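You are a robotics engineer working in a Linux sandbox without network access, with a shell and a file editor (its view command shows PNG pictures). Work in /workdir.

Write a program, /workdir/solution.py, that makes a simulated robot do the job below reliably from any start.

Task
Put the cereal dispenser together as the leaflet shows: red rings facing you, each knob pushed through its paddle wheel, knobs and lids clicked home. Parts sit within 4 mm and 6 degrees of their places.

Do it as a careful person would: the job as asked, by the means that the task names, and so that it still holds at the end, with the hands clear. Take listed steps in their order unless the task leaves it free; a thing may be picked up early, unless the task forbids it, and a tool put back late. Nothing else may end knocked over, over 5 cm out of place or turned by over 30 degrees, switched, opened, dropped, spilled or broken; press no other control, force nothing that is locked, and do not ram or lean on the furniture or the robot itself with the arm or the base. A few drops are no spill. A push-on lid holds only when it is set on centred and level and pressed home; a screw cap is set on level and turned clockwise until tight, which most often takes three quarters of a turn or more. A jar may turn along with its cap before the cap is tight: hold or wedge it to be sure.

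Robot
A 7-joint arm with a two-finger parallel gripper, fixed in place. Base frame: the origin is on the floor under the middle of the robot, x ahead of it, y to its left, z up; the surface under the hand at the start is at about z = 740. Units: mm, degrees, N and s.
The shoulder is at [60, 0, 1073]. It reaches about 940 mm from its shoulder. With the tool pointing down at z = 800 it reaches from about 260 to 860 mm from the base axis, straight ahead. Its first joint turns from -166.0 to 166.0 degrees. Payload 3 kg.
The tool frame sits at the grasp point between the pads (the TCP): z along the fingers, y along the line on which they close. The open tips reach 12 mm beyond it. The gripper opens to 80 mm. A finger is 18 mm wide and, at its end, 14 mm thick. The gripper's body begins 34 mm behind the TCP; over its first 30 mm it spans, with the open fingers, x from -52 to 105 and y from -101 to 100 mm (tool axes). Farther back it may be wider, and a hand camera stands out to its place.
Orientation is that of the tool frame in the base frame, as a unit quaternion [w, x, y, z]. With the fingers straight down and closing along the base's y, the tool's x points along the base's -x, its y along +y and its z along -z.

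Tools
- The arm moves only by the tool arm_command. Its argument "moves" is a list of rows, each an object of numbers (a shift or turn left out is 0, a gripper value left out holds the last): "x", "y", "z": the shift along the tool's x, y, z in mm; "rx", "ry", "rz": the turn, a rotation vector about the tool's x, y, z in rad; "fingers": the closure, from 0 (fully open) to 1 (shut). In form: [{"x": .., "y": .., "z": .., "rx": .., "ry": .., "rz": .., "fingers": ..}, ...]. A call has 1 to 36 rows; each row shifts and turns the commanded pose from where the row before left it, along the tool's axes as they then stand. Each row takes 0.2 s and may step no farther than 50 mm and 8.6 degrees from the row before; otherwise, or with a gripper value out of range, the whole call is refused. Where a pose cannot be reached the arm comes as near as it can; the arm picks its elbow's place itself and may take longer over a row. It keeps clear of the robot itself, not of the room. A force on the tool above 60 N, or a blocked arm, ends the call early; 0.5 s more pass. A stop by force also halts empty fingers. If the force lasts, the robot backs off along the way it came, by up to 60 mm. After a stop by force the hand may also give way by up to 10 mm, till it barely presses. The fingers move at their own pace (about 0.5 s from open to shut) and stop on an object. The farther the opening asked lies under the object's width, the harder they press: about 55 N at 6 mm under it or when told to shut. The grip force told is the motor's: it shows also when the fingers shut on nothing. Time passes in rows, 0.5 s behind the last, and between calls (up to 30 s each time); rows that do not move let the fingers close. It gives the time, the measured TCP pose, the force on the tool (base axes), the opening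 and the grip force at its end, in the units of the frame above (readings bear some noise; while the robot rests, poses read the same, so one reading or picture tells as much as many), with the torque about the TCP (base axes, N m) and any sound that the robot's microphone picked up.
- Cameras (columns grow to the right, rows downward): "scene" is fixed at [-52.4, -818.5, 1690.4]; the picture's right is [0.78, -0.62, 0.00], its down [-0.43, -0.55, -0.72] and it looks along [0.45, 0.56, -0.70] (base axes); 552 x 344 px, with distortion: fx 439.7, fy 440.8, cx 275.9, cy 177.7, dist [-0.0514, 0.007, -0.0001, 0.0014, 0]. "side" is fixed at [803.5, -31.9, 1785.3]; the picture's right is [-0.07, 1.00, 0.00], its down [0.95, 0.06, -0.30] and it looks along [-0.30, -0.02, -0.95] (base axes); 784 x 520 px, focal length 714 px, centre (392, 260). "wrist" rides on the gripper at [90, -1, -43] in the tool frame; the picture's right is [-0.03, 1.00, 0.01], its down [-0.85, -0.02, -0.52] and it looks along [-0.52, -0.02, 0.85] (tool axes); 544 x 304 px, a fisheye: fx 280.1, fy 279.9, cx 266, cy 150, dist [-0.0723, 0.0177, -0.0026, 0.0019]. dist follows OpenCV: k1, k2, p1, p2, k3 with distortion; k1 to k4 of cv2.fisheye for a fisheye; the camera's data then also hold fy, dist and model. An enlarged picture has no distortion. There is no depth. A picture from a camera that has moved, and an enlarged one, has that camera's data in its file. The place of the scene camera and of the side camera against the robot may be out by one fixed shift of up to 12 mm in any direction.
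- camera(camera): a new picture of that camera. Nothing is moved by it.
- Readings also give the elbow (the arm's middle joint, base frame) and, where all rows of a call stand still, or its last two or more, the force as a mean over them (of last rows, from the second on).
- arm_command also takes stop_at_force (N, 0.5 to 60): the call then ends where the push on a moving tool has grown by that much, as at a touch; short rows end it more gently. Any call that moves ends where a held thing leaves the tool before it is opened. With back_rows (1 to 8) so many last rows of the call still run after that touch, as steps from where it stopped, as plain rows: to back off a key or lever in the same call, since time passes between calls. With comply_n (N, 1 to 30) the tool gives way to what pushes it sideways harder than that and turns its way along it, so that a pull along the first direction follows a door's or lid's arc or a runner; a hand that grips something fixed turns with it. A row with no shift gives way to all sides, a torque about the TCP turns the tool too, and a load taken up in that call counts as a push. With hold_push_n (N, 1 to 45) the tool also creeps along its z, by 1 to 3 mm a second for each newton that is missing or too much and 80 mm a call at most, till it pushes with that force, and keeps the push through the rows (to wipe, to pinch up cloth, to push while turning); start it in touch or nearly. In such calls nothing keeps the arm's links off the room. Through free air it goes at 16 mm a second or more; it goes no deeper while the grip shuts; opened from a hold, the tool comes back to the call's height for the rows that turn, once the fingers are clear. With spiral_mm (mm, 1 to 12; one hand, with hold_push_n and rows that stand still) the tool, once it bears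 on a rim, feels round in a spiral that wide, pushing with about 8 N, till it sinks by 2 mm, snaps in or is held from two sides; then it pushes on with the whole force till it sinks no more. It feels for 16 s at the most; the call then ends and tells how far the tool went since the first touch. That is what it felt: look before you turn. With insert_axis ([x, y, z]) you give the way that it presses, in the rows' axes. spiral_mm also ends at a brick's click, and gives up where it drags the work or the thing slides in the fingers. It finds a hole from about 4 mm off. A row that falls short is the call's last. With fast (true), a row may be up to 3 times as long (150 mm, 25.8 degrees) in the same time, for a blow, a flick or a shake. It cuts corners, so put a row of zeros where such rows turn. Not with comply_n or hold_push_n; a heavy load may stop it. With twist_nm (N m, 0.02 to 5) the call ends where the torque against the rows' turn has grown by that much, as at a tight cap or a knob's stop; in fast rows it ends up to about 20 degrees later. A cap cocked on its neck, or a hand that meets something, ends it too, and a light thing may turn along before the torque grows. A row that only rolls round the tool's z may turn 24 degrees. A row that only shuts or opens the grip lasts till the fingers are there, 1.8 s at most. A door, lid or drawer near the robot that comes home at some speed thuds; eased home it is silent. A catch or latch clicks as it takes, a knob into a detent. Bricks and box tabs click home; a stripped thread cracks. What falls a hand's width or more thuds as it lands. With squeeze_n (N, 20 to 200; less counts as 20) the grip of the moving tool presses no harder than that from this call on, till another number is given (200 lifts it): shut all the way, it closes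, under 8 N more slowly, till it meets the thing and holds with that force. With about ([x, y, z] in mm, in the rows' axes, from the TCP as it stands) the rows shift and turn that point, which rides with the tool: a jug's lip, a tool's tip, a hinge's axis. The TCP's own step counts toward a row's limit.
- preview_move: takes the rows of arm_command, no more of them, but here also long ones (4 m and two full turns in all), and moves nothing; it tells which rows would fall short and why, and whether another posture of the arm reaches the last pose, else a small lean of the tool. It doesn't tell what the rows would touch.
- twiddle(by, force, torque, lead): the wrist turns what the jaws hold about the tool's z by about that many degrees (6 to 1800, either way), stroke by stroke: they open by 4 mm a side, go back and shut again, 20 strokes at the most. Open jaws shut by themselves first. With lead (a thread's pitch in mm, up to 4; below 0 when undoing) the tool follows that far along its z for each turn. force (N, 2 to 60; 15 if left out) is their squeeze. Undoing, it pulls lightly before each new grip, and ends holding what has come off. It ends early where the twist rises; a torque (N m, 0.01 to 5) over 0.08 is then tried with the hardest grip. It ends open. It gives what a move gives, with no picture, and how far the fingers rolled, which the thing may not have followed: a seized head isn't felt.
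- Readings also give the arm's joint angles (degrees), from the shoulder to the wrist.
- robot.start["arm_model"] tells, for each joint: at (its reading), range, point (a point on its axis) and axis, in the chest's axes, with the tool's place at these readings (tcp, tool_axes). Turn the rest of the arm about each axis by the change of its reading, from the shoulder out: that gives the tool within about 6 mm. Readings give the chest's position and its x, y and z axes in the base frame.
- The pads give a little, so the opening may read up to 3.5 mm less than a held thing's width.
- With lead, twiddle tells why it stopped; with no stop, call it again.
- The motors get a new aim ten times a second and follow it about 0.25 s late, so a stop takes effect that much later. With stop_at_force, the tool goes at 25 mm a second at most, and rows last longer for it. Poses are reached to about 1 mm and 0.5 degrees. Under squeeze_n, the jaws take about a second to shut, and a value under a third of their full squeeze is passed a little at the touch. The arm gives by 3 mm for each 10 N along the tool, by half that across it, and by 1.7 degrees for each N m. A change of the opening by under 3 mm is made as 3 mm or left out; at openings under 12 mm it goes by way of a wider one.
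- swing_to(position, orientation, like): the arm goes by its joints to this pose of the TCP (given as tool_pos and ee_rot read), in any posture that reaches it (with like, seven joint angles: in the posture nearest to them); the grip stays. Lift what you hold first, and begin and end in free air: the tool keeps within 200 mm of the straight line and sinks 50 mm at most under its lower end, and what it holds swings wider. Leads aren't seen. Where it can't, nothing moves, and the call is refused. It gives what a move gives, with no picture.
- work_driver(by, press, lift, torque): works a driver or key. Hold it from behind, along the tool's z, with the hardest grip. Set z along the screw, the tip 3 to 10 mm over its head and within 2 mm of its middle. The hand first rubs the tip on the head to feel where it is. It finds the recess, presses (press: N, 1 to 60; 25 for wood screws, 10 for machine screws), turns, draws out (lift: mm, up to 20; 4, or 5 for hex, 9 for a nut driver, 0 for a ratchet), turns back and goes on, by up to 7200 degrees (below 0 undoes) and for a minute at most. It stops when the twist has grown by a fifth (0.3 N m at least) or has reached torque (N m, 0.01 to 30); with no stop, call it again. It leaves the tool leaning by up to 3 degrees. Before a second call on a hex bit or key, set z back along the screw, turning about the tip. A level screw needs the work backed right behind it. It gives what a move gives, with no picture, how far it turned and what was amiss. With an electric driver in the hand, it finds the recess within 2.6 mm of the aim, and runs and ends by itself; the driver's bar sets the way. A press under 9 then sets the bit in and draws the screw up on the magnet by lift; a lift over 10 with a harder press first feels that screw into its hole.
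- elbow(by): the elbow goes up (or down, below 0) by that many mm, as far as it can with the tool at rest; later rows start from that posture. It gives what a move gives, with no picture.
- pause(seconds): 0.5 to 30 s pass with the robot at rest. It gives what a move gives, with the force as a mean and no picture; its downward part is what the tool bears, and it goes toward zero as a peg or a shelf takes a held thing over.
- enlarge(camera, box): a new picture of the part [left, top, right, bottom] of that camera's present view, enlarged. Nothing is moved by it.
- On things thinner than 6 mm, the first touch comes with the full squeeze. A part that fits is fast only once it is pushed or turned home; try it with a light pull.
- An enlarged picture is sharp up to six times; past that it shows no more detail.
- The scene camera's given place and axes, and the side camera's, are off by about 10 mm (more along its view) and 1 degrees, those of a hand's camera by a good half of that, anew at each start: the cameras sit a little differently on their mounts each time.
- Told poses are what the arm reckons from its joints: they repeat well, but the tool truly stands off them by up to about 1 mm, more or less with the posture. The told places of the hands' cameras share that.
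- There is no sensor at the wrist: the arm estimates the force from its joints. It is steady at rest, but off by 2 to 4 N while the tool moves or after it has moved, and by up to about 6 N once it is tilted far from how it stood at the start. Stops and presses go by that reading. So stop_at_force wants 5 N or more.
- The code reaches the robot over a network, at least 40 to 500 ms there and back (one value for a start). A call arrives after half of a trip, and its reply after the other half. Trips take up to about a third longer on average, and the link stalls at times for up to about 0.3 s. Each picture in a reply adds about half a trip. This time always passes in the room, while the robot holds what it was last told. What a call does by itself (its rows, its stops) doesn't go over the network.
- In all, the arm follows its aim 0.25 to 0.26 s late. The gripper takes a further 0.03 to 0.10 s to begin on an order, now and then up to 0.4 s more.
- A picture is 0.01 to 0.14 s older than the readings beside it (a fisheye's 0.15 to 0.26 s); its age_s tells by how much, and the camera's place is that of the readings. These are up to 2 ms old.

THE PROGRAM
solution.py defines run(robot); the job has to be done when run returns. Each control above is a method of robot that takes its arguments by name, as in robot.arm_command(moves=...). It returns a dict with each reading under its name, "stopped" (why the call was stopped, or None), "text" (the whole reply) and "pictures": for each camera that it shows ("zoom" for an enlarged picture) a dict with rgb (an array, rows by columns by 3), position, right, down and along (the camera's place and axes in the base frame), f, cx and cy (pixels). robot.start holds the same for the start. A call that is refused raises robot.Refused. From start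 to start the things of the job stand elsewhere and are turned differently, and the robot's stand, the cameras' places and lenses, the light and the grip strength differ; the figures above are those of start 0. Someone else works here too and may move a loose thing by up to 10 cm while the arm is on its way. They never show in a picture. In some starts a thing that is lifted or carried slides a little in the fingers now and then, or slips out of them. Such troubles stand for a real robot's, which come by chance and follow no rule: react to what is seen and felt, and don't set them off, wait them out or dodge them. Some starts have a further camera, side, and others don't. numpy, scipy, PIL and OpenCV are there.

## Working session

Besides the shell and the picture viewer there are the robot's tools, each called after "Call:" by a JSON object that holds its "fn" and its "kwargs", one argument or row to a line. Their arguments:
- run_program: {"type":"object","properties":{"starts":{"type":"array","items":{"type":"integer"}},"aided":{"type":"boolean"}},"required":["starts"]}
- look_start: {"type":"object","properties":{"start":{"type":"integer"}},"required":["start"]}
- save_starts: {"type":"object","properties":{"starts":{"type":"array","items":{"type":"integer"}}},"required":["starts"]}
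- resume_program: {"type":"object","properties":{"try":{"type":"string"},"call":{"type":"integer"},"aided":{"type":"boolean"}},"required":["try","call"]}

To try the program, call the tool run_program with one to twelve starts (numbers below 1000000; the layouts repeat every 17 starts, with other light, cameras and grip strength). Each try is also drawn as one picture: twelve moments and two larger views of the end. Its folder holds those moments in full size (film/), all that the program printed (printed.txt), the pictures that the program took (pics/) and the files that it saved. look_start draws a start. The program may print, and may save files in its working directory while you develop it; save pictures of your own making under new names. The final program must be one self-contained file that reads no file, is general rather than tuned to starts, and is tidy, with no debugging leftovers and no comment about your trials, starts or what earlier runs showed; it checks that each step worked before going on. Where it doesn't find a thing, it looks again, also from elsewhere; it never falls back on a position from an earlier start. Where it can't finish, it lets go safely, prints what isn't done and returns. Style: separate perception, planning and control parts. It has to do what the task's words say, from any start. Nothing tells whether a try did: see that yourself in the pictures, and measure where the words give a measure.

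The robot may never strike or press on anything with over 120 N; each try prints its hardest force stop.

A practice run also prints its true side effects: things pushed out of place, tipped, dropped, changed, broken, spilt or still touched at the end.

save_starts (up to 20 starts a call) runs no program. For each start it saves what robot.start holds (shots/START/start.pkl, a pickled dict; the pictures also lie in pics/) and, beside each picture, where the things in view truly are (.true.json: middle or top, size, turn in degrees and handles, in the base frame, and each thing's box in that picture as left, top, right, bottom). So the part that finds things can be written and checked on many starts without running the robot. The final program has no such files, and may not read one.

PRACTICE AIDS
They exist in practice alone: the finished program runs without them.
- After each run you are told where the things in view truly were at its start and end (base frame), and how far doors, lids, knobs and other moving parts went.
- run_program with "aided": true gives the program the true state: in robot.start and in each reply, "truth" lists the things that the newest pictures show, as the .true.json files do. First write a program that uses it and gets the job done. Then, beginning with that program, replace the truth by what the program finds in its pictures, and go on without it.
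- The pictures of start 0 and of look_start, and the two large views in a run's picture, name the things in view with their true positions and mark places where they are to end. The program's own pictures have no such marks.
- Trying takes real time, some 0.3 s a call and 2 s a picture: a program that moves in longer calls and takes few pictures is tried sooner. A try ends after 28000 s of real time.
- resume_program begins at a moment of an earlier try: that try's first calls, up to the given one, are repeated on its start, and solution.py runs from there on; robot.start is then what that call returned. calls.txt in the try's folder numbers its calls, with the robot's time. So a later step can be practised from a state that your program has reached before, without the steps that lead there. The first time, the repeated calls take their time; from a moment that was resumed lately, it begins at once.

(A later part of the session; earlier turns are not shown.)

```bash
cd /workdir && cat src/h_kinematics.py src/i_planner.py src/k_arm.py
```

```text
# ======================================================================================================
# Planning
# ======================================================================================================

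def hand(position, yaw=0.0, pitch=0.0):
    """A tool pose with the fingers down. The camera trails the heading yaw; pitch swings the tips ahead."""
    return upright(position, yaw) @ turn("y", 180 - pitch)


class Kinematics:
    """The arm's joints: where they put the tool, and a posture with the elbow up for a pose."""

    def __init__(self, reading):
        model = reading["arm_model"]
        chest = pose(reading["chest position"], np.transpose(reading["chest axes"]))
        self.zero = np.array(model["at"])
        self.points = carry(chest, model["point"])
        self.axes = unit(np.array(model["axis"]) @ chest[:3, :3].T)
        self.tool = chest @ pose(model["tcp"], np.transpose(model["tool_axes"]))
        self.low, self.high = np.transpose(model["range"]) + np.array([[5], [-5]])
        self.low[1:4], self.high[2] = (-62, -55, 36), 55  # the elbow stays up, and short of stretched

    def forward(self, joints):
        """The tool's pose, and a point and the direction of each joint's axis."""
        link, points, axes = np.eye(4), [], []
        for point, axis, angle in zip(self.points, self.axes, joints - self.zero):
            points.append(carry(link, point))
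            axes.append(link[:3, :3] @ axis)
            spin = cv2.Rodrigues(axis * np.radians(angle))[0]
            link = link @ pose(point - spin @ point, spin)
        return link @ self.tool, np.array(points), np.array(axes)

    def posture(self, target):
        """Joint angles that reach the pose, or None."""
        azimuth = bearing(target[:3, 3] - self.points[0])
        middle = (self.low[6] + self.high[6]) / 2
        roll = middle + wrap(azimuth - bearing(target[:3, 1]) + 90 - middle)
        easy = np.clip([azimuth, 10, 0, 115, 0, 55, roll], self.low + 1, self.high - 1)
        pull = np.array([0.002, 0.002, 0.03, 0.002, 0.01, 0.002, 0.002])

        def misses(joints):
            tool = self.forward(joints)[0]
            twist = cv2.Rodrigues(tool[:3, :3] @ target[:3, :3].T)[0].ravel()
            return np.r_[tool[:3, 3] - target[:3, 3], 200 * twist, pull * (joints - easy)]

        def slopes(joints):
            tool, points, axes = self.forward(joints)
            return np.r_[np.radians(np.c_[np.cross(axes, tool[:3, 3] - points), 200 * axes].T), np.diag(pull)]

        for swivel in (0, 80, -80):
            guess = easy + swivel * np.array([0, 0, 0, 0, 1, 0, 0])
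            guess[6] = np.clip(middle + wrap(roll - swivel - middle), self.low[6] + 1, self.high[6] - 1)
            best = least_squares(misses, guess, slopes, (self.low, self.high), ftol=1e-3, max_nfev=50)
            if norm(best.fun[:6]) < 1.0:
                return best.x
            if best.x[3] < self.low[3] + 2:
                break
        return None

    def forearm(self, joints):
        """Balls that cover the forearm and the wrist: their middles and radii."""
        _, points, axes = self.forward(joints)
        wrist, along, across = points[5], axes[4], axes[5]
        last = points[6] + axes[6] * ((wrist - points[6]) @ axes[6])
        middles = [wrist, wrist + 78 * across, wrist + 80 * across - 75 * along, wrist + 45 * across - 150 * along,
                   wrist - 230 * along, last - 35 * axes[6], last + 25 * axes[6], last + 70 * axes[6]]
        return np.array(middles), np.array([55, 55, 45, 55, 60, 52, 52, 48])


HOVER = 85  # the height over a grip from which the part is in the middle of the picture


@dataclass(eq=False)
class Grip:
    tool: np.ndarray  # the tool's pose in the part's frame
    width: float  # of the part between the pads
    opening: float  # of the fingers before and after
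    drop: float  # how far over its seat the part is let go, where the fingers cannot follow it


def grips(kind, scale, for_fitting=True):
    """The ways to hold a part. There are more of them for only moving it about the table."""
    def grip(spot, yaw, pitch, width, drop=0.0):
        return Grip(hand(scale * np.array(spot), yaw, pitch), scale * width, min(80, scale * width + 11), drop)

    if kind is STAND:  # by the bridge between its holes
        return [grip((2.55, 0, 109), yaw, 0, 75) for yaw in (0, 180)]
    if kind is TRAY:  # by a side wall, short of the shelf
        return [grip((x, y, 18.5), 0, pitch, 2.7)
                for y, (x, pitch) in product((-98.6, 98.6), ((-28, 10), (-38, 0), (-42, -8)))]
    if kind is CHUTE:
        return [grip((0, 0, 49), 0, pitch, 56) for pitch in (0, 20, -20)]
    if kind is WHEEL:  # by its two ends, or by the rim of one
        return ([grip((0, 0, 21), 90, 0, 46, drop=5)] +
                [grip((-19, 0, 1), 0, pitch, 45, drop=26 + pitch / 6) for pitch in (0, 18)])
    if kind is KNOB:  # by the wing's ends, with the camera over the shaft
        height = 11.3 / scale - 7.8
        others = [grip((2, 0, height), yaw, pitch, 41.5) for yaw, pitch in ((0, 0), (0, -15), (180, 12))]
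        others += [grip((30, 0, height), yaw, 0, 7.9) for yaw in (90, 270)]
        return [grip((2, 0, height), 180, 0, 41.5)] + ([] if for_fitting else others)
    if kind is HOPPER:  # by a wall, toward the corner over which the hand leans
        return [grip((-0.45 * pitch, y, 124), 0, pitch, 2.9)
                for y, pitch in product((-41.4, 41.4), (0, 20, -20, 35, -35, 50, -50))]
    return [grip((0, 0, 27 + abs(pitch) / 12), yaw, pitch, 22.4) for yaw, pitch in product((0, 45), (0, 18, -20, -32))]


def awkwardness(tool, joints):
    """How far the hand is from hanging straight down with its camera toward the robot, and the arm from plain."""
    yaw = wrap(bearing(tool[:3, 1]) - 90 - bearing(tool[:3, 3]))
    return (180 - lean(tool)) / 15 + abs(yaw) / 90 + (abs(joints[2]) + abs(joints[4])) / 40


class Planner:
    """Chooses grips, viewpoints and routes that the arm reaches and that keep clear of the work."""

    def __init__(self, reading, scene, vision):
        self.kinematics, self.scene, self.vision = Kinematics(reading), scene, vision
        self.body = np.r_[lattice((-33, -103, -110), (33, 103, -34), 16), lattice((-52, -45, -110), (-40, 45, -34), 16)]
        self.camera = np.r_[lattice((-18, -24, -30), (20, 24, 14), 16), lattice((-55, -20, -90), (20, 20, -30), 25)]

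    def room(self, joints, opening, part, in_hand=None):
        """The least distance from the arm and its load to the work. The fingers are free to touch the part."""
        tool = self.kinematics.forward(joints)[0]
        middles, radii = self.kinematics.forearm(joints)
        fingers = [carry(tool @ place, FINGER_BULK.triangles[:, 0]) for place in finger_places(opening)]
        load = [] if in_hand is None else [self.scene.bulk(part.kind, tool @ in_hand)]
        body = carry(tool, np.r_[self.body, self.camera + self.vision.mount[:3, 3]])
        return min(self.scene.distance(np.concatenate([body, *fingers, *load]), part).min(),
                   (self.scene.distance(middles, part) - radii).min(), body[:, 2].min() - self.scene.table)

    def above(self, tool, height):
        """The pose that much higher and its joint angles, drawn toward the middle of the arm's reach if need be."""
        outward = unit(tool[:3, 3] * (1, 1, 0)) * np.sign(550 - norm(tool[:2, 3]))
        for drawn in (0, 25, 50, 90, 140):
            raised = pose(height * UP + min(drawn, height) * outward) @ tool
            joints = self.kinematics.posture(raised)
            if joints is not None:
                return raised, joints
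        return None, None

    def cost(self, tool, grip, part):
        """What speaks against coming down to this pose; infinite if that cannot be done."""
        joints = self.kinematics.posture(tool)
        room = 0 if joints is None or abs(joints[2]) > 25 else self.room(joints, grip.opening, part)
        if room < 1 or self.kinematics.posture(shift(z=45) @ tool) is None or self.above(tool, HOVER)[0] is None:
            return np.inf
        return awkwardness(tool, joints) + max(0, 16 - room) / 3

    def plan(self, parts, goal, for_fitting=True):
        """Which of some like parts to take to the goal, by which grip, and turned by which symmetry; or None."""
        kind = parts[0].kind
        turns = [turn("z", yaw) for yaw in range(0, 360, kind.symmetry)]
        plans = []
        for grip in grips(kind, self.scene.scale, for_fitting):
            giving = [(self.cost(shift(z=grip.drop) @ goal @ spin @ grip.tool, grip, None), spin) for spin in turns]
            for part, spun in product(parts, turns):
                taking = self.cost(part.pose @ spun @ grip.tool, grip, part) + grip.drop / 8
                plans += [(taking + cost, part, replace(grip, tool=spun @ grip.tool), spin @ inv(spun))
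                          for cost, spin in giving if spin is spun or kind is not CHUTE]
        cost, *plan = min(plans, key=itemgetter(0))
        return plan if cost < np.inf else None

    def plan_making_room(self, wanted, seat):
        """A plan and its goal for moving a hemmed-in part, or one of its neighbours, to where another has been."""
        scene, fallback = self.scene, None
        loose = [part for part in scene.parts if part.side is None and part.kind not in (TRAY, WHEEL)]
        loose.sort(key=lambda part: scene.distance_to(part, carry(wanted.pose, [(0, 0, 40)]))[0])
        spots = sorted(scene.vacated, key=lambda spot: abs(norm(spot[:2]) - 500) / 3 - scene.distance(spot[None])[0])
        for part, spot, yaw in product(loose[:3], spots, (-25, -65)):
            goal = upright((*spot[:2], scene.table + scene.scale * part.kind.resting), bearing(spot) + yaw)
            if scene.distance(scene.bulk(part.kind, goal)).min() > 25 and (plan := self.plan([part], goal, False)):
                fallback = fallback or (plan, goal)
                origin, part.pose = part.pose, goal
                helps = self.plan([wanted], seat)
                part.pose = origin
                if helps:
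                    return plan, goal
        if not fallback:
            raise Setback(f"the {wanted.kind.name} cannot be reached")
        return fallback

    def is_free(self, tool, opening):
        joints = self.kinematics.posture(tool)
        return joints is not None and self.room(joints, opening, self.scene.held, self.scene.in_hand) > 25

    def viewpoint(self, point, yaw, slant, height):
        """A pose with the camera at that height over the table, looking at the point along yaw and slanted."""
        mount, outward = self.vision.mount, bearing(point)
        tilt = np.degrees(np.arctan2(-mount[0, 2], mount[2, 2]))
        easy_slant = np.degrees(np.arctan2(norm(point[:2]) - 420, height))
        for easing, rise in product(np.linspace(0, 1, 9), (0, 60, 120)):
            tool = hand((0, 0, 0), yaw + easing * wrap(outward - yaw), slant + easing * (easy_slant - slant) - tilt)
            camera = tool @ mount
            distance = (point[2] - self.scene.table - height - rise) / camera[2, 2]
            tool[:3, 3] = point - carry(camera, (0, 0, distance))
            if norm((tool @ mount)[:2, 3]) > 270 and self.is_free(tool, 80):
                return tool
        return None

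    def view_past_load(self, target, tool, opening):
        """A pose near the given one, turned the same way, from which the held part hides little of the target."""
        scene, mount, rated = self.scene, self.vision.mount, []
        blockers = [(FINGER_BULK, inv(mount) @ place) for place in finger_places(opening)]
        blockers.append((scene.held.kind.shape, scene.sized(inv(mount) @ scene.in_hand)))
        for offset in product(range(-70, 71, 35), range(-70, 71, 35), (55, 95, 135)):
            seen = scene.sized(inv(pose(offset) @ tool @ mount) @ target.pose)
            points, _ = Sight(self.vision.whole, target.kind.shape, None, blockers).visible(seen, 8)
            whole, _ = target.kind.shape.outline(inv(seen)[:3, 3], 8)
            rated.append((len(points) / len(whole) - norm(offset) / 500, pose(offset) @ tool))
        for _, view in sorted(rated, key=itemgetter(0), reverse=True):
            if self.is_free(view, opening):
                return view
        raise Setback(f"the {target.kind.name} cannot be seen from anywhere")

    def route(self, start, joints, target, opening):
        """Where to rise to, and where and with which joint angles to arrive above the target."""
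        scene = self.scene
        for height in min(start[2, 3], target[2, 3]) + np.arange(0, 480, 30):
            first, leaving = self.above(start, height - start[2, 3]) if height > start[2, 3] else (start, joints)
            last, arriving = self.above(target, max(0, height - target[2, 3]))
            if leaving is None or arriving is None:
                continue
            between = np.linspace(leaving, arriving, 2 + int(np.abs(arriving - leaving).max() / 3))
            if all(self.room(angles, opening, scene.held, scene.in_hand) > 22 for angles in between):
                return first, last, arriving
        raise Setback("there is no free way for the arm")


# ======================================================================================================
# Control
# ======================================================================================================

class Setback(Exception):
    """A step did not go as planned."""


class Arm:
    """Moves the tool to poses in the base frame. It tracks the commanded pose, from which rows are counted."""

    def __init__(self, robot):
        self.robot = robot
        self.clicks = 0
        self._note(robot.start)
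        self.aim = self.pose.copy()

    def _note(self, reply):
        axes = Rotation.from_quat(np.roll(reply["ee_rot"], -1)).as_matrix()
        self.pose = pose(reply["tool_pos"], axes)
        self.joints = np.array(reply["joint angles"])
        self.force = np.array(reply["contact_force"])
        self.opening = reply["width"]
        self.clicks += "click" in reply["text"]
        self.rested = False
        return not reply["stopped"]

    def _rows(self, target, pace):
        step = step_between(self.aim, target)
        count = max(1, int(np.ceil(max(norm(step[:3]) / pace, norm(step[3:]) / min(8.0, pace)))))
        rows = []
        for done in range(count):
            way = nudge(step * done / count)[:3, :3].T @ step[:3]
            rows.append(dict(zip(("x", "y", "z", "rx", "ry", "rz"), (np.r_[way, np.radians(step[3:])] / count).tolist())))
        return rows

    def move(self, target, pace=30.0, **options):
        """Goes straight to the pose, by pace mm a row. Tells whether it got there without being stopped."""
        rows = self._rows(target, pace)
        arrived = all(self._note(self.robot.arm_command(moves=rows[first:first + 36], **options))
                      for first in range(0, len(rows), 36))
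        distance, angle = gap(self.pose, target)
        on_course = arrived and distance < 3 + 0.35 * norm(self.force) and angle < 5
        self.aim = target.copy() if on_course and "comply_n" not in options else self.pose.copy()
        return arrived and distance < 15

    def swing(self, target, joints):
        """Goes to the pose by the joints, into the given posture, or else in a straight line."""
        quaternion = np.roll(Rotation.from_matrix(target[:3, :3]).as_quat(), 1)
        try:
            arrived = self._note(self.robot.swing_to(position=target[:3, 3].tolist(), orientation=quaternion.tolist(),
                                                     like=joints.tolist()))
        except self.robot.Refused:
            return self.move(target)
        self.aim = target.copy() if arrived else self.pose.copy()
        return arrived

    def feel_in(self, direction, force):
        """Feels for a seat in a spiral while pushing along the direction."""
        axis = self.aim[:3, :3].T @ direction
        self._note(self.robot.arm_command(moves=[{"z": 0}] * 4, hold_push_n=force, spiral_mm=4, insert_axis=axis.tolist()))
        self.aim = self.pose.copy()

    def set_fingers(self, opening, **options):
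        closure = float(np.clip(1 - opening / 80, 0, 1))
        self._note(self.robot.arm_command(moves=[{"fingers": closure}], **options))

    def rest(self):
        """Lets the arm settle, so that pictures and forces are those of the pose that it tells."""
        if not self.rested:
            self._note(self.robot.pause(seconds=0.5))
            self.rested = True
```

```bash
cd /workdir && cat src/l_job.py dev/tail.py dev/lib.py dev/ov.sh dev/t_plan.py dev/x_knob.py
```

```text
# ======================================================================================================
# The job
# ======================================================================================================

ATTEMPTS = 4
SURVEY_HEIGHT = 410  # of the camera over the table; the hand then passes over everything on it


class Job:
    def __init__(self, robot):
        self.arm, self.scene = Arm(robot), Scene()
        self.vision = Vision(robot, self.arm, self.scene)
        self.planner = Planner(robot.start, self.scene, self.vision)

    # ---------------------------------------------------------------------------------------------- moving

    def go(self, target, pace=30.0):
        """A straight move through free air."""
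        if gap(self.arm.aim, target) > (0.05, 0.05) and not self.arm.move(target, pace):
            self.check_hold()
            raise Setback("the arm was stopped on its way")

    def check_hold(self):
        scene, part = self.scene, self.scene.held
        if part and self.arm.opening < self.grip.width / 2:
            scene.parts.remove(part)
            scene.held = scene.in_hand = None
            raise Setback(f"the {part.kind.name} slipped out of the fingers")

    def travel(self, target):
        first, last, joints = self.planner.route(self.arm.aim, self.arm.joints, target, self.arm.opening)
        self.go(first)
        if not self.arm.swing(last, joints):
            self.check_hold()
            raise Setback("the arm was stopped on its way")
        self.go(target)

    def look_at(self, point, yaw=0.0, slant=24.0, height=SURVEY_HEIGHT):
        """Points the camera at a place, turned by yaw from looking outward. Tells whether it could."""
        view = self.planner.viewpoint(point, bearing(point) + yaw, slant, height)
        if view is not None:
            self.travel(view)
        return view is not None

    # ---------------------------------------------------------------------------------------------- finding

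    def survey(self, spots, yaw=0.0):
        """Whole pictures of these spots on the table."""
        self.arm.set_fingers(14)
        return [self.vision.snap() for x, y in spots if self.look_at(np.array([x, y, self.scene.table]), yaw)]

    def find_stand(self):
        for reach in (520, 640, 420):
            pictures = self.survey([(reach, y) for y in (-180, 60, 300)])
            of_fingers = [self.vision.snap_fingers()]
            self.arm.set_fingers(60)
            of_fingers.append(self.vision.snap_fingers())
            self.arm.set_fingers(80)
            stand = Part(STAND, plan_matches(self.vision.views(pictures), STAND, self.scene, 1)[0][1], 0)
            for yaw, slant, height in ((-55, 40, 290), (0, 42, 330), (75, 30, 320), (170, 22, 350)):
                if self.look_at(carry(stand.pose, (0, 0, 58)), yaw, slant, height):
                    pictures.append(self.vision.snap_part(stand))
            if self.vision.calibrate(stand, pictures, of_fingers):
                self.scene.parts.append(stand)
                return
        raise Setback("the stand was not found")

    def find_parts(self):
        """Searches the table around the stand until every part of the kit is accounted for."""
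        scene = self.scene
        middle = scene.of_kind(STAND)[0].pose[:2, 3]
        for yaw, wider in ((0, 1.0), (30, 1.3), (-30, 0.7)):
            spots = [(20, 320), (-170, 300), (-170, 0), (-170, -260), (0, -240)]
            pictures = self.survey(middle + wider * np.array(spots), yaw)
            for kind in (HOPPER, CHUTE, WHEEL, TRAY, KNOB, LID):
                candidates = self.vision.candidates(kind, pictures) if len(scene.of_kind(kind)) < kind.count else []
                for part in candidates[:5]:
                    if len(scene.of_kind(kind)) < kind.count and self.confirm(part):
                        scene.parts.append(part)
            missing = [kind.name for kind in KINDS if len(scene.of_kind(kind)) < kind.count]
            if not missing:
                return
        raise Setback("not found: " + ", ".join(missing))

    def confirm(self, part):
        """Takes a closer look at a thing that may be a loose part."""
        middle = self.scene.bulk(part.kind, part.pose).mean(0)
        if self.scene.distance(middle[None])[0] < 12:
            return False
        for yaw in (0, 80, -80, 170) if part.kind is CHUTE else (0,):
            if not (self.look_at(middle, yaw, 30) and self.vision.track(part, FINE)):
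                return False
            if part.kind is not CHUTE or self.vision.face_ring(part, [self.vision.snap_part(part)]):
                return True
        return False

    def sight(self, part, spread):
        if not self.vision.track(part, spread):
            self.check_hold()
            raise Setback(f"the {part.kind.name} is not where it was")

    # ---------------------------------------------------------------------------------------------- handling

    def pick(self, part, grip):
        arm, scene = self.arm, self.scene
        arm.set_fingers(80)
        self.travel(self.planner.above(part.pose @ grip.tool, HOVER)[0])
        self.sight(part, FINE)
        arm.set_fingers(grip.opening)
        top = scene.bulk(part.kind, part.pose)[:, 2].max()
        self.go(shift(z=top + 22 - (part.pose @ grip.tool)[2, 3]) @ part.pose @ grip.tool)
        self.sight(part, FINE)
        arm.move(part.pose @ grip.tool, pace=4, stop_at_force=8)
        short = step_between(arm.pose, part.pose @ grip.tool)[:3]
        if norm(short) > 4:
            raise Setback(f"the fingers met something over the {part.kind.name}")
        arm.set_fingers(0)
        if abs(arm.opening - grip.width) > max(1.6, 0.08 * grip.width):
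            raise Setback(f"the fingers missed the {part.kind.name}")
        scene.held, scene.in_hand = part, pose(short * (1, 0, 1)) @ inv(grip.tool)
        if part.kind is not WHEEL:
            scene.vacated += [carry(part.pose, (0, y, 0)) for y in ((-55, 0, 55) if part.kind is TRAY else (0,))]
        self.rise()

    def bring(self, side, turned):
        """Carries the held part over its seat and looks at both. Gives the tool's pose for the seated part."""
        scene, part = self.scene, self.scene.held
        host = scene.host(part.kind, side)

        def seated():
            return scene.seat(part.kind, side) @ turned @ inv(scene.in_hand)

        self.travel(self.planner.view_past_load(host, seated(), self.arm.opening))
        self.sight(host, FINE)
        self.sight(part, GRIPPED)
        return seated()

    def release(self, grip, side):
        scene = self.scene
        scene.held.pose, scene.held.side = self.arm.pose @ scene.in_hand, side
        scene.held = scene.in_hand = None
        self.arm.set_fingers(grip.opening)

    def lower(self, tool, depth):
        """Sets the held part down into its seat, giving way to the rim."""
        arm = self.arm
        self.go(shift(z=max(arm.aim[2, 3] - tool[2, 3] - 25, depth + 10)) @ tool)
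        self.go(shift(z=depth + 5) @ tool, pace=15)
        arm.move(shift(z=-5) @ tool, pace=4, stop_at_force=12, comply_n=3)
        if arm.pose[2, 3] > tool[2, 3] + 3.5:
            arm.feel_in(-UP, 12)
        if arm.pose[2, 3] > tool[2, 3] + 3.5:
            raise Setback(f"the {self.scene.held.kind.name} does not go into its seat")

    # ---------------------------------------------------------------------------------------------- the steps

    def fit_tray(self, side, grip, turned):
        arm, scene, tray = self.arm, self.scene, self.scene.held
        stand = scene.host(TRAY, side)
        self.travel(stand.pose @ shift(-130, 0, 150) @ turned @ grip.tool)
        self.sight(stand, FINE)
        self.sight(tray, GRIPPED)
        tool = scene.seat(TRAY, side) @ shift(-50 * scene.scale) @ turned @ inv(scene.in_hand)
        back = pose(-70 * stand.pose[:3, 0])
        self.go(shift(z=22) @ back @ tool)
        self.go(shift(z=22) @ tool, pace=15)
        self.lower(tool, 9)
        self.release(grip, side)
        self.go(shift(z=30) @ pose(-15 * stand.pose[:3, 0]) @ arm.aim)
        arm.set_fingers(80)
        pusher = stand.pose @ hand((-64 * scene.scale - 11, 0, 16 * scene.scale + 18), 0, 20)
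        self.go(shift(z=25) @ back @ pusher)
        self.go(back @ pusher)
        arm.move(pose(2 * stand.pose[:3, 0]) @ pusher, pace=4, stop_at_force=7)
        self.go(pose(-30 * stand.pose[:3, 0] + 20 * UP) @ pusher)
        tray.pose = scene.seat(TRAY, side)

    def fit_chute(self, side, grip, turned):
        self.lower(self.bring(side, turned), 20)
        self.release(grip, side)

    def fit_wheel(self, side, grip, turned):
        wheel = self.scene.held
        self.lower(shift(z=grip.drop) @ self.bring(side, turned), 37 - grip.drop)
        self.release(grip, side)
        wheel.pose = self.scene.seat(WHEEL, side)

    def fit_knob(self, side, grip, turned):
        arm, scene, knob = self.arm, self.scene, self.scene.held
        tool = self.bring(side, turned)
        ahead = scene.seat(KNOB, side)[:3, 0]
        length = 50.4 * scene.scale
        self.go(pose(-(length + 12) * ahead + 40 * UP) @ tool)
        self.go(pose(-(length + 8) * ahead) @ tool, pace=12)
        self.sight(knob, GRIPPED)
        tool = scene.seat(KNOB, side) @ inv(scene.in_hand)
        self.go(pose(-(length + 3) * ahead) @ tool, pace=3)
        arm.move(pose(-(length - 14) * ahead) @ tool, pace=2, stop_at_force=6)
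        self.sight(knob, GRIPPED)
        arm.move(pose(2 * ahead) @ tool, pace=3, stop_at_force=8)
        arm.rest()
        self.release(grip, side)

    def fit_hopper(self, side, grip, turned):
        self.lower(self.bring(side, turned), 7)
        self.release(grip, side)

    def fit_lid(self, side, grip, turned):
        arm = self.arm
        tool = self.bring(side, turned)
        self.lower(shift(z=2) @ tool, 8)
        arm.move(shift(z=-22) @ arm.aim, pace=2, stop_at_force=45)
        self.release(grip, side)

    def make_room(self, wanted, seat):
        (part, self.grip, turned), goal = self.planner.plan_making_room(wanted, seat)
        self.pick(part, self.grip)
        self.put_down(goal @ turned)

    def put_down(self, goal):
        scene, part = self.scene, self.scene.held
        self.travel(self.planner.above(goal @ inv(scene.in_hand), 45)[0])
        self.vision.track(part, GRIPPED)
        self.lower(goal @ inv(scene.in_hand), 5)
        self.release(self.grip, None)
        part.pose = goal
        self.rise()

    def rise(self):
        self.go(shift(z=45) @ self.arm.aim, pace=15)

    def install(self, kind, side):
        scene = self.scene
        if not scene.held:
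            loose, goal = scene.of_kind(kind, [None]), scene.seat(kind, side) @ shift(-50 * (kind is TRAY))
            for _ in range(3):
                if plan := self.planner.plan(loose, goal):
                    break
                self.make_room(loose[0], goal)
            part, self.grip, self.turned = plan
            self.pick(part, self.grip)
        part = scene.held
        {TRAY: self.fit_tray, CHUTE: self.fit_chute, WHEEL: self.fit_wheel, KNOB: self.fit_knob,
         HOPPER: self.fit_hopper, LID: self.fit_lid}[kind](side, self.grip, self.turned)
        self.rise()
        self.go(self.planner.above(self.arm.aim, HOVER - 45)[0])
        self.arm.set_fingers(80)
        self.vision.track(part, SEATED)

    def still_to_do(self):
        return [(kind, side) for kind in KINDS for side in ((0,) if kind.count == 1 else (1, -1) if kind in (KNOB, LID) else (-1, 1))
                if not self.scene.of_kind(kind, [side])]

    def recover(self):
        scene, arm = self.scene, self.arm
        if not scene.held:
            arm.set_fingers(max(arm.opening + 10, 30))
        arm.move(shift(z=40) @ arm.aim)
        if not scene.held:
            scene.parts = [part for part in scene.parts if part.side is not None]
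            self.find_parts()

    def assemble(self):
        self.find_stand()
        self.find_parts()
        for _ in range(ATTEMPTS):
            try:
                for kind, side in self.still_to_do():
                    self.install(kind, side)
                return
            except Setback:
                self.recover()


def run(robot):
    Job(robot).assemble()


# ---- development logging (not part of the final program)
import pickle, time, traceback, sys
np.set_printoptions(precision=1, suppress=True, linewidth=200)
_L=[]; _PICS=[]; _JOB=[None]
def _log(*a): _L.append(' '.join(str(x) for x in a))
def _where():
    f=sys._getframe(2); n=[]
    while f:
        if isinstance(f.f_locals.get('self'),Job) and f.f_code.co_name not in('assemble','go','<listcomp>','<genexpr>','_inst'): n.append(f.f_code.co_name)
        f=f.f_back
    return '/'.join(n[:2][::-1])
class _Robot:
    def __init__(s,r): s.r=r; s.start=r.start; s.Refused=r.Refused; s.n=0; s.q=None; s.truth=None
    def __getattr__(s,name):
        def call(**k):
            try: r=getattr(s.r,name)(**k); s.n+=1
            except s.Refused as e:
                _log('!! REFUSED',name,{a:np.round(b,2) for a,b in k.items() if a!='moves'},e,'from',s.q); raise
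            s.q=r.get('joint angles',s.q)
            if r.get('pictures'): s.truth=r.get('truth')
            if 'tool_pos' in r:
                extra=[l for l in r['text'].split('\n') if l and not l.startswith(('time','tool_pos','ee_rot','contact_f','torque','width','finger_f','joint','elbow','chest','mean'))]
                if name!='pause' or extra or norm(r['contact_force'])>5:
                    _log(f"  {s.n} t{r['time']:.0f} {_where()} {name[:5]}",{a:b for a,b in k.items() if a not in('moves','position','orientation','like','seconds','insert_axis')} or '',r['tool_pos'],'F',r['contact_force'],'w',r['width'],' | '.join(e[:110] for e in extra))
            return r
        return call
_measure=Vision.measure
def _m(self,part,pictures,spread,frame=None):
    sup,found=_measure(self,part,pictures,spread,frame)
    if len(pictures)<=2:
      for p in pictures:
        cam=p.tool@self.mount; im=p.rgb[...,::-1].copy()
        for P,col in ((part.pose,(0,0,255)),(found,(0,255,255))):
            pl=self.scene.sized(inv(cam)@P); pts,_=Sight(p,part.kind.shape,None,self.scene.in_the_way(part,cam)).visible(pl,8*norm(pl[:3,3])/p.focal)
            for u in p.project(carry(pl,pts)): cv2.circle(im,tuple(np.rint(u*16).astype(int).tolist()),12,col,-1,cv2.LINE_AA,4)
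        i=len(_PICS); fr=part.pose if frame is None else frame
        cv2.putText(im,f'{i} {part.kind.name} {sup:.2f}',(5,20),0,.7,(0,255,255),2); cv2.imwrite(f'o{i:03d}.jpg',im)
        sc=self.scene
        _PICS.append(dict(data={k:v for k,v in p.data.items() if k!='rgb'},png=cv2.imencode('.png',p.rgb)[1],tool=p.tool,fingers=p.fingers,mount=self.mount,kind=part.kind.name,pose=part.pose,found=found,spread=spread,frame=frame,sup=sup,where=_where(),scale=sc.scale,table=sc.table,others=[(o.kind.name,o.pose,o.side) for o in sc.parts if o is not part],truth=self.robot.truth,held=part is sc.held))
      _log(f'    o{i} {part.kind.name}{"*" if part is sc.held else ""} sup {sup:.2f}',step_between(fr,found@inv(part.pose)@fr),'at',found[:3,3],f'{heading(found):.1f}')
    return sup,found
Vision.measure=_m
_install=Job.install
def _inst(self,kind,side):
    _log('==',kind.name,side)
    try: return _install(self,kind,side)
    finally:
        for p in self.scene.of_kind(kind,[side]):
            if kind.host:
                e=inv(self.scene.seat(kind,side))@p.pose; _log('   => off seat',e[:3,3],f'yaw {wrap(heading(e),kind.symmetry):.1f} lean {lean(e):.1f}')
Job.install=_inst
_init=Setback.__init__
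def _si(self,*a):
    _init(self,*a); _log('!! SETBACK',_where(),a[0]); print('setback',_where(),a[0])
Setback.__init__=_si
_run=run
def run(robot):
    t=time.process_time()
    try: _run(_Robot(robot))
    except Exception: _log(traceback.format_exc()); print(traceback.format_exc()[-90:])
    finally:
        _log('cpu',time.process_time()-t); open('log.txt','w').write('\n'.join(_L)+'\n')
        w=robot.start['pictures']['wrist']; pickle.dump(dict(pics=_PICS,whole=w),open('fits.pkl','wb'))
import glob,pickle,time,sys
for f in sorted(glob.glob('/workdir/src/*.py')): exec(compile(open(f).read(),f,'exec'))
np.set_printoptions(precision=2,suppress=True,linewidth=200)
NAMES={'dispenser stand':STAND,'crumb tray':TRAY,'chute':CHUTE,'paddle wheel':WHEEL,'wing knob':KNOB,'clear hopper':HOPPER,'square lid':LID}
def load(n): return pickle.load(open(glob.glob(f'/workdir/runs/00[89]_start{n}/log.pkl')[0],'rb'))
def true_scene(truth):
    sc=Scene(); st=[t for t in truth if t['name']=='dispenser stand'][0]
    sc.table=st['foot_top_z'][0]; sc.scale=st['size'][0]/250
    for t in truth:
        k=NAMES.get(t['name'])
        if not k: continue
        P=upright([*t['centre'][:2],sc.table+k.resting*sc.scale],t['yaw']+90)
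        if k is KNOB: P=P@shift(-29.5*sc.scale)
        sc.parts.append(Part(k,P))
    return sc
def overlay(im,sight,values,col=(0,255,255),k=1):
    p,_=sight.visible(sight.place(values),1.5)
    for u in sight.picture.project(carry(sight.place(values),p)):
        cv2.circle(im,tuple(np.rint(((u+.5)*k-.5)*16).astype(int)),8,col,-1,cv2.LINE_AA,4)
    return im
BYNAME={k.name:k for k in KINDS}
def replay(run,idx=None,sel=lambda r:True):
    """yields (i, record, vision, part, picture)"""
    d=pickle.load(open(f'/workdir/runs/{run}/fits.pkl','rb')); whole=Picture(d['whole'])
    for i,r in enumerate(d['pics']):
        if (idx is not None and i not in idx) or not sel(r): continue
        data=dict(r['data'],rgb=cv2.imdecode(r['png'],1)); p=Picture(data,None if data.get('model')=='fisheye' else whole); p.tool=r['tool']; p.fingers=r['fingers']
        for pl in p.fingers: p.cover(FINGER_BULK,inv(r['mount'])@pl)
        v=Vision.__new__(Vision); v.mount=r['mount']; v.whole=whole; v.scene=sc=Scene(); sc.scale=r['scale']; sc.table=r['table']
        part=Part(BYNAME[r['kind']],r['pose']); sc.parts=[Part(BYNAME[n],P,s) for n,P,s in r['others']]+[part]
        yield i,r,v,part,p
def draw(v,part,p,poses):
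    cam=p.tool@v.mount; im=p.rgb[...,::-1].copy()
    for P,col in zip(poses,((0,255,255),(0,0,255),(255,255,0))):
        pl=v.scene.sized(inv(cam)@P); pts,_=Sight(p,part.kind.shape,None,v.scene.in_the_way(part,cam)).visible(pl,8*norm(pl[:3,3])/p.focal)
        for u in p.project(carry(pl,pts)): cv2.circle(im,tuple(np.rint(u*16).astype(int).tolist()),12,col,-1,cv2.LINE_AA,4)
    return im
def planner_for(sc,mount,n=0):
    v=Vision.__new__(Vision); v.mount=mount; v.scene=sc; st=pickle.load(open(f'/workdir/shots/{n}/start.pkl','rb')); v.whole=Picture(st['pictures']['wrist'])
    return Planner(st,sc,v)
def why(pl,T,g,part):
    sc=pl.scene; q=pl.kinematics.posture(T)
    if q is None: return 'noIK'
    if pl.above(T,HOVER)[0] is None: return 'noIKhover'
    m,r=pl.kinematics.forearm(q)
    sets=dict(body=(carry(T,pl.body[pl.body[:,0]>-35]),0),block=(carry(T,pl.body[pl.body[:,0]<-35]),0),cam=(carry(T,pl.camera+pl.vision.mount[:3,3]),0),arm=(m,r),fing=(np.concatenate([carry(T@p,FINGER_BULK.triangles[:,0]) for p in finger_places(g.opening)]),0))
    o=[f'{n}-{p.kind.name[-5:]}' for n,(P,r) in sets.items() for p in sc.parts if p is not part and (sc.distance_to(p,P)-r).min()<2]
    o+=[n+'-table' for n in('body','block','cam') if sets[n][0][:,2].min()<sc.table+2]
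    return '+'.join(o) or 'ok'
#!/bin/bash
# ov.sh run_dir cols scale idx...
d=$1; c=$2; s=$3; shift 3; f=""
for i in "$@"; do n=$(printf "/workdir/runs/$d/o%03d.jpg" $i); [ -f $n ] && f="$f $n"; done
rm -f /workdir/v/m.png; python /workdir/mont.py /workdir/v/m.png $c x$s $f
exec(open('/workdir/dev/lib.py').read())
for n in map(int,sys.argv[1:]):
    cal=pickle.load(open('/tmp/cal.pkl','rb'))[n]; t0=time.time()
    sc=true_scene(load(n)['truth']); st=sc.parts[0]; st.side=0; pl=planner_for(sc,cal['mount']@cal['E'],n)
    if abs(heading(st.pose))>90: st.pose=st.pose@turn('z',180)
    o=f'{n:2d}'
    for k in KINDS[1:]:
        o+=' |'+k.name[-5:]
        for side in ((0,) if k.count==1 else (1,-1) if k in(KNOB,LID) else (-1,1)):
            goal=sc.seat(k,side)@shift(-50*(k is TRAY))
            try:
                plan=pl.plan(sc.of_kind(k,[None]),goal)
                if not plan: raise Setback('noplan')
                part,g,tu=plan; A=part.pose@g.tool; B=shift(z=g.drop)@goal@tu@g.tool
                rs=[pl.room(pl.kinematics.posture(X),g.opening,part) for X in (A,B)]
                o+=f" p{np.degrees(np.arcsin(-A[2,0])):.0f}{'R' if g.drop>9 else ''}({rs[0]:.0f},{rs[1]:.0f})".replace('p-0','').replace('p0','')
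                for X in (A,B):
                    q=pl.kinematics.posture(X)
                    if abs(q[2])+abs(q[4])>50: o+=f'q{q[2]:.0f},{q[4]:.0f}'
                if k is not TRAY:
                    sc.held=part; sc.in_hand=inv(g.tool); V=pl.view_past_load(sc.host(k,side),B,g.width); H=pl.above(A,HOVER)[0]
                    pl.route(H,pl.kinematics.posture(H),V,g.width)
            except Setback as e:
                if 'noplan' in str(e):
                    p=sc.of_kind(k,[None])[0]
                    print([(why(pl,p.pose@turn('z',a)@g.tool,g,p),why(pl,shift(z=g.drop)@goal@turn('z',a)@g.tool,g,None)) for g in grips(k,sc.scale) for a in range(0,360,k.symmetry)][:6])
                else:
                    print(H[:3,3],V[:3,3],pl.kinematics.posture(H).round(),pl.kinematics.posture(V).round(),[(int(pl.above(H,h)[0] is not None),int(pl.above(V,h)[0] is not None)) for h in range(0,200,30)])
                o+=f' !!{str(e)[-12:]}'; part=sc.held or sc.of_kind(k,[None])[0]
            sc.held=sc.in_hand=None; part.pose=sc.seat(k,side); part.side=side
    print(o,f'{time.time()-t0:.0f}s',flush=True)
def _x(self):
    self.find_stand(); sc=self.scene; arm=self.arm
    t=[t for t in self.arm.robot.start['truth'] if t['name']=='wing knob'][0]
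    part=Part(KNOB,upright([*t['centre'][:2],sc.table+7.8*sc.scale],t['yaw']+90)@shift(-29.5*sc.scale)); sc.parts.append(part); home=part.pose.copy()
    for x,touch,sq in ((2,0,200),(2,1,200),(2,1,20),(0,1,200),(6,1,200),(-3,1,35)):
        g=grips(KNOB,sc.scale)[0]; g.tool[0,3]=x; self.grip=g
        arm.set_fingers(60,squeeze_n=200); self.travel(shift(z=40)@part.pose@g.tool); self.sight(part,FINE)
        arm.move(shift(z=-5*touch)@part.pose@g.tool,pace=3,stop_at_force=6); z=arm.pose[2,3]-sc.table
        arm.set_fingers(0,squeeze_n=sq); sc.held=part; sc.in_hand=H=inv(arm.pose)@part.pose; o=[]
        def m():
            self.vision.track(part,GRIPPED); self.vision.track(part,GRIPPED); o.append(step_between(H,sc.in_hand)[[0,2,4]])
        m(); self.rise(); m(); arm.robot.pause(seconds=5); m()
        A=arm.aim.copy(); self.travel(shift(60,150,150)@A); m(); self.travel(A); m()
        _log('XX',x,touch,sq,f'z {z:.1f} w {arm.opening}',*o)
        self.put_down(home)
Job.assemble=_x
```

```bash
cd /workdir && ls runs | tail -30 && ls runs/016* | head -20
```

```text
003_start3
005_start0
006_start0
007_start0
008_start0
008_start1
008_start2
008_start3
008_start4
008_start5
008_start6
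008_start7
008_start8
009_start10
009_start11
009_start12
009_start13
009_start14
009_start15
009_start16
009_start9
010_start0
011_start0
012_start0
013_start0
014_start0
015_start0
016_start0
017_start0
017_start12
calls.txt
film
film.png
fits.pkl
log.txt
o000.jpg
o001.jpg
o002.jpg
o003.jpg
o004.jpg
o005.jpg
o006.jpg
o007.jpg
o008.jpg
o009.jpg
o010.jpg
o011.jpg
o012.jpg
o013.jpg
o014.jpg
```

View /workdir/start0/pics/000_scene.png

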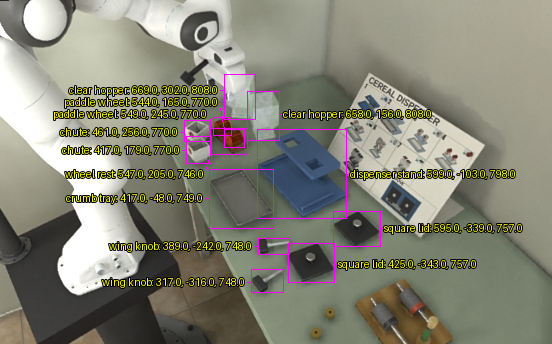

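View /workdir/start0/pics/000_side.png

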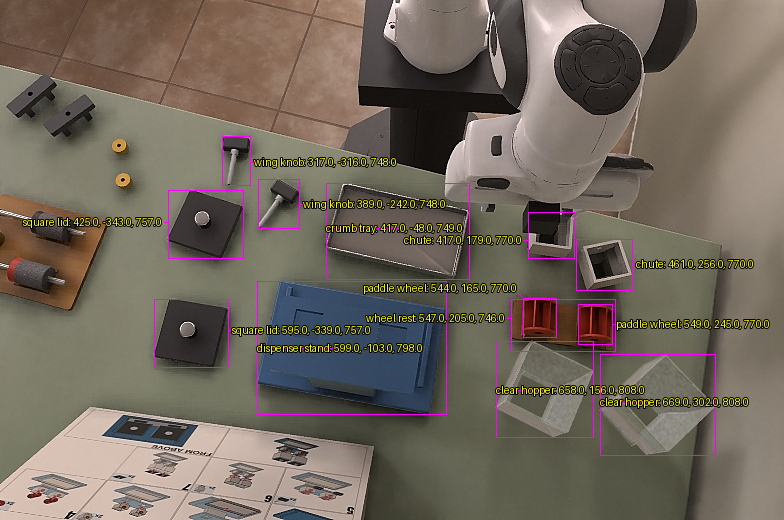

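```bash
cd /workdir && grep -n "==" runs/016_start0/log.txt | head -30; awk '/== wing knob/{f=1} f' runs/016_start0/log.txt | head -75 | cut -c1-220
```

```text
39:== crumb tray 0
69:== chute -1
92:== chute 1
114:== paddle wheel -1
139:== paddle wheel 1
163:== wing knob 1
192:== wing knob -1
222:== hopper -1
237:== hopper -1
242:== hopper -1
247:== hopper -1
== wing knob 1
  213 t244 install/pick arm_c  [589.2, -44.2, 991.9] F [-1.2, -0.1, -0.6] w 79.9 
  214 t250 pick/travel swing  [365.3, -229.8, 897.8] F [0.9, 0.7, 0.6] w 79.9 
  215 t251 pick/travel arm_c  [365.0, -229.5, 838.0] F [0.3, 1.0, 0.9] w 79.9 
    o36 wing knob sup 0.76 [0.3 0.6 0.4 0.  0.  0.1] at [ 363.6 -228.5  749.8] -27.5
  218 t253 install/pick arm_c  [364.9, -229.4, 838.0] F [0.4, 1.0, 0.5] w 52.9 
  219 t254 install/pick arm_c  [365.8, -229.5, 780.1] F [-0.2, 0.9, 1.3] w 52.9 
    o37 wing knob sup 0.79 [ 0.2  0.4 -0.2  0.   0.  -0. ] at [ 364.  -228.2  749.7] -27.5
  222 t257 install/pick arm_c {'stop_at_force': 8} [366.1, -228.9, 753.3] F [-1.2, -0.6, 1.3] w 52.9 
  223 t259 install/pick arm_c  [366.0, -228.8, 753.3] F [-1.1, -0.3, 1.4] w 41.3 
  224 t260 pick/rise arm_c  [365.8, -228.8, 798.1] F [0.0, 0.2, -2.1] w 41.3 
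  225 t262 bring/travel arm_c  [365.7, -229.0, 948.8] F [-0.2, 0.0, -1.0] w 41.3 
  226 t264 bring/travel swing  [562.8, -41.6, 948.3] F [-0.9, -0.9, 0.0] w 41.2 
  227 t265 bring/travel arm_c  [563.1, -41.7, 943.1] F [0.7, 0.0, 0.2] w 41.2 
    o38 chute sup 0.74 [ 0.2 -0.8 -0.1  0.  -0.  -0.1] at [607.9 -46.8 837.1] -6.2
    o39 wing knob* sup 0.75 [ 0.4 -0.1  5.8 -0.  -4.5  0. ] at [560.8 -41.3 934.4] -6.1
  231 t268 install/fit_knob arm_c  [499.3, -35.5, 934.0] F [-0.4, -0.8, -0.1] w 41.2 
  232 t269 install/fit_knob arm_c  [503.9, -36.1, 894.1] F [-1.1, 0.2, 0.8] w 41.2 
    o40 wing knob* sup 0.72 [-0.3  0.  -0.   0.1 -1.9  0.2] at [501.8 -35.8 885. ] -6.3
  235 t271 install/fit_knob arm_c  [509.0, -37.4, 894.0] F [-1.5, 0.6, -0.5] w 41.2 
  236 t274 install/fit_knob arm_c {'stop_at_force': 6} [526.1, -38.7, 894.0] F [-2.6, 1.3, -1.3] w 41.2 
    o41 wing knob* sup 0.78 [-0.1 -0.1  0.3  0.1  1.5  0. ] at [524.5 -38.3 884.7] -6.2
  239 t278 install/fit_knob arm_c {'stop_at_force': 8} [562.5, -42.2, 894.1] F [-4.6, -0.1, -0.9] w 41.2 heard: snap | stopped in row 13: the force on the tool changed by as much as was asked; the commanded pose now lies
  241 t280 fit_knob/release arm_c  [563.2, -42.4, 894.0] F [-2.1, 0.6, 0.6] w 53.1 
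  242 t282 install/rise arm_c  [562.4, -42.5, 939.2] F [-1.3, -0.1, -0.5] w 53.1 
  243 t283 install arm_c  [562.2, -42.4, 979.3] F [-1.3, 1.2, -1.0] w 53.1 
  244 t284 install arm_c  [562.2, -42.4, 979.4] F [-1.5, 1.2, -0.7] w 79.9 
    o42 wing knob sup 0.86 [ 0.1 -0.   0.8 -0.1  1.1  0.2] at [561.1 -41.9 885.1] -6.1
   => off seat [ 0.1 -0.1  0.5] yaw 0.2 lean 0.1
== wing knob -1
  247 t286 install/pick arm_c  [562.3, -42.4, 979.3] F [-1.5, 1.2, -0.8] w 79.9 
  248 t294 pick/travel swing  [305.3, -334.2, 928.4] F [0.0, 0.7, -0.1] w 79.9 
  249 t296 pick/travel arm_c  [305.3, -333.3, 838.0] F [0.0, -0.9, 0.7] w 79.9 
    o43 wing knob sup 0.75 [ 0.6  0.7 -0.4  0.   0.  -0.1] at [ 287.6 -314.5  749.6] -1.7
  252 t298 install/pick arm_c  [305.2, -333.3, 838.0] F [-0.1, -0.9, 0.7] w 53.1 
  253 t300 install/pick arm_c  [289.8, -314.5, 779.3] F [-1.1, -0.1, -0.2] w 53.1 
    o44 wing knob sup 0.73 [ 0.3 -0.1 -0.4  0.   0.   0.1] at [ 287.8 -314.6  749.2] -1.6
  256 t303 install/pick arm_c {'stop_at_force': 8} [289.5, -314.5, 752.1] F [-0.7, 1.6, 0.7] w 53.1 
  257 t304 install/pick arm_c  [289.4, -314.4, 752.0] F [-0.6, 1.8, 1.0] w 41.3 
  258 t306 pick/rise arm_c  [289.4, -314.1, 796.5] F [-0.2, 0.4, -0.8] w 41.3 
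  259 t313 bring/travel swing  [550.3, -153.9, 942.3] F [-0.8, 0.6, 0.3] w 41.2 
    o45 chute sup 0.71 [ 0.4  0.3  0.2  0.   0.  -0.1] at [ 596.1 -158.8  837.1] -6.3
    o46 wing knob* sup 0.32 [ -7.4   0.3   2.   -0.1 -13.8  -0.4] at [ 540.7 -153.2  938.5] -5.7
  263 t315 install/fit_knob arm_c  [495.1, -147.7, 931.4] F [-1.1, 0.1, 0.0] w 40.7 
  264 t317 install/fit_knob arm_c  [498.5, -147.6, 890.7] F [-5.1, 0.5, 2.0] w 40.7 
  265 t318 fit_knob/sight pause  [498.5, -147.5, 890.7] F [-5.0, 0.4, 2.0] w 40.7 
    o47 wing knob* sup 0.35 [ 0.6 -0.   3.  -0.1 -3.8  0.2] at [ 490.8 -146.8  882.4] -6.6
  267 t319 install/fit_knob arm_c  [499.5, -148.0, 892.4] F [-11.1, 1.4, -0.1] w 40.7 
  268 t321 install/fit_knob arm_c {'stop_at_force': 6} [516.9, -149.8, 894.1] F [-12.3, 3.3, 2.0] w 40.7 
  269 t322 fit_knob/sight pause  [516.9, -149.8, 894.1] F [-12.3, 3.4, 1.9] w 40.7 
    o48 wing knob* sup 0.39 [-1.  -0.1 -0.2 -0.1 -0.6 -0. ] at [ 508.9 -149.2  885.3] -6.3
  271 t326 install/fit_knob arm_c {'stop_at_force': 8} [555.2, -156.2, 893.6] F [-10.4, -1.4, 2.1] w 40.7 
  272 t327 install/fit_knob pause  [555.2, -156.0, 893.6] F [-10.0, -1.1, 2.0] w 40.7 
  273 t328 fit_knob/release arm_c  [555.4, -155.7, 893.5] F [-2.6, 0.3, -0.4] w 52.8 heard: thud
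  274 t330 install/rise arm_c  [557.4, -154.1, 938.1] F [-2.6, 1.2, 0.2] w 52.8 
  275 t331 install arm_c  [558.1, -154.2, 978.0] F [-2.6, 1.3, -0.7] w 52.8 
  276 t332 install arm_c  [557.7, -153.7, 978.2] F [-2.3, 0.8, -0.1] w 79.8 
    o49 wing knob sup 0.09 [-0.1  3.7  0.6  0.3 -0.   2.2] at [ 547.6 -151.4  884.9] -4.8
   => off seat [-1.8 -1.7 -0.3] yaw -0.7 lean 0.4
== hopper -1
  279 t337 install/pick arm_c  [557.7, -153.7, 978.2] F [-2.4, 0.8, -0.1] w 79.8 
  280 t342 pick/travel swing  [639.6, 333.6, 951.6] F [-0.6, 0.6, 0.8] w 79.8 
    o50 hopper sup 0.76 [0.2 0.6 0.2 0.  0.  0.3] at [668.  303.4 741.8] 43.6
  283 t345 install/pick arm_c  [639.7, 333.3, 951.6] F [-0.9, 0.2, 0.7] w 14.0 
  284 t346 install/pick arm_c  [639.2, 333.9, 899.0] F [0.8, 0.8, 0.4] w 14.0 
    o51 hopper sup 0.73 [ 0.  -0.2 -0.   0.   0.  -0. ] at [668.1 303.3 741.8] 43.6
  287 t350 install/pick arm_c {'stop_at_force': 8} [639.5, 333.9, 865.4] F [0.3, -0.1, 1.2] w 14.0 
  288 t351 install/pick arm_c  [639.1, 333.7, 866.2] F [0.5, 0.0, 0.4] w 2.9 
  289 t352 pick/rise arm_c  [638.7, 333.7, 911.2] F [-0.3, 0.8, -3.3] w 2.9 
  290 t353 bring/travel arm_c  [638.9, 333.5, 1030.8] F [-1.2, 0.5, -3.4] w 2.9 
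  291 t356 bring/travel swing  [636.7, -186.5, 1070.2] F [0.7, 0.1, -1.5] w 2.9 
    o52 chute sup 0.11 [ 3.  -3.2 -0.4  0.  -0.   1.5] at [ 598.8 -162.3  836.7] -4.7
!! SETBACK bring/sight the chute is not where it was
  294 t359 recover arm_c  [636.9, -187.8, 1110.1] F [-0.9, 1.0, -2.3] w 2.9 
== hopper -1
```

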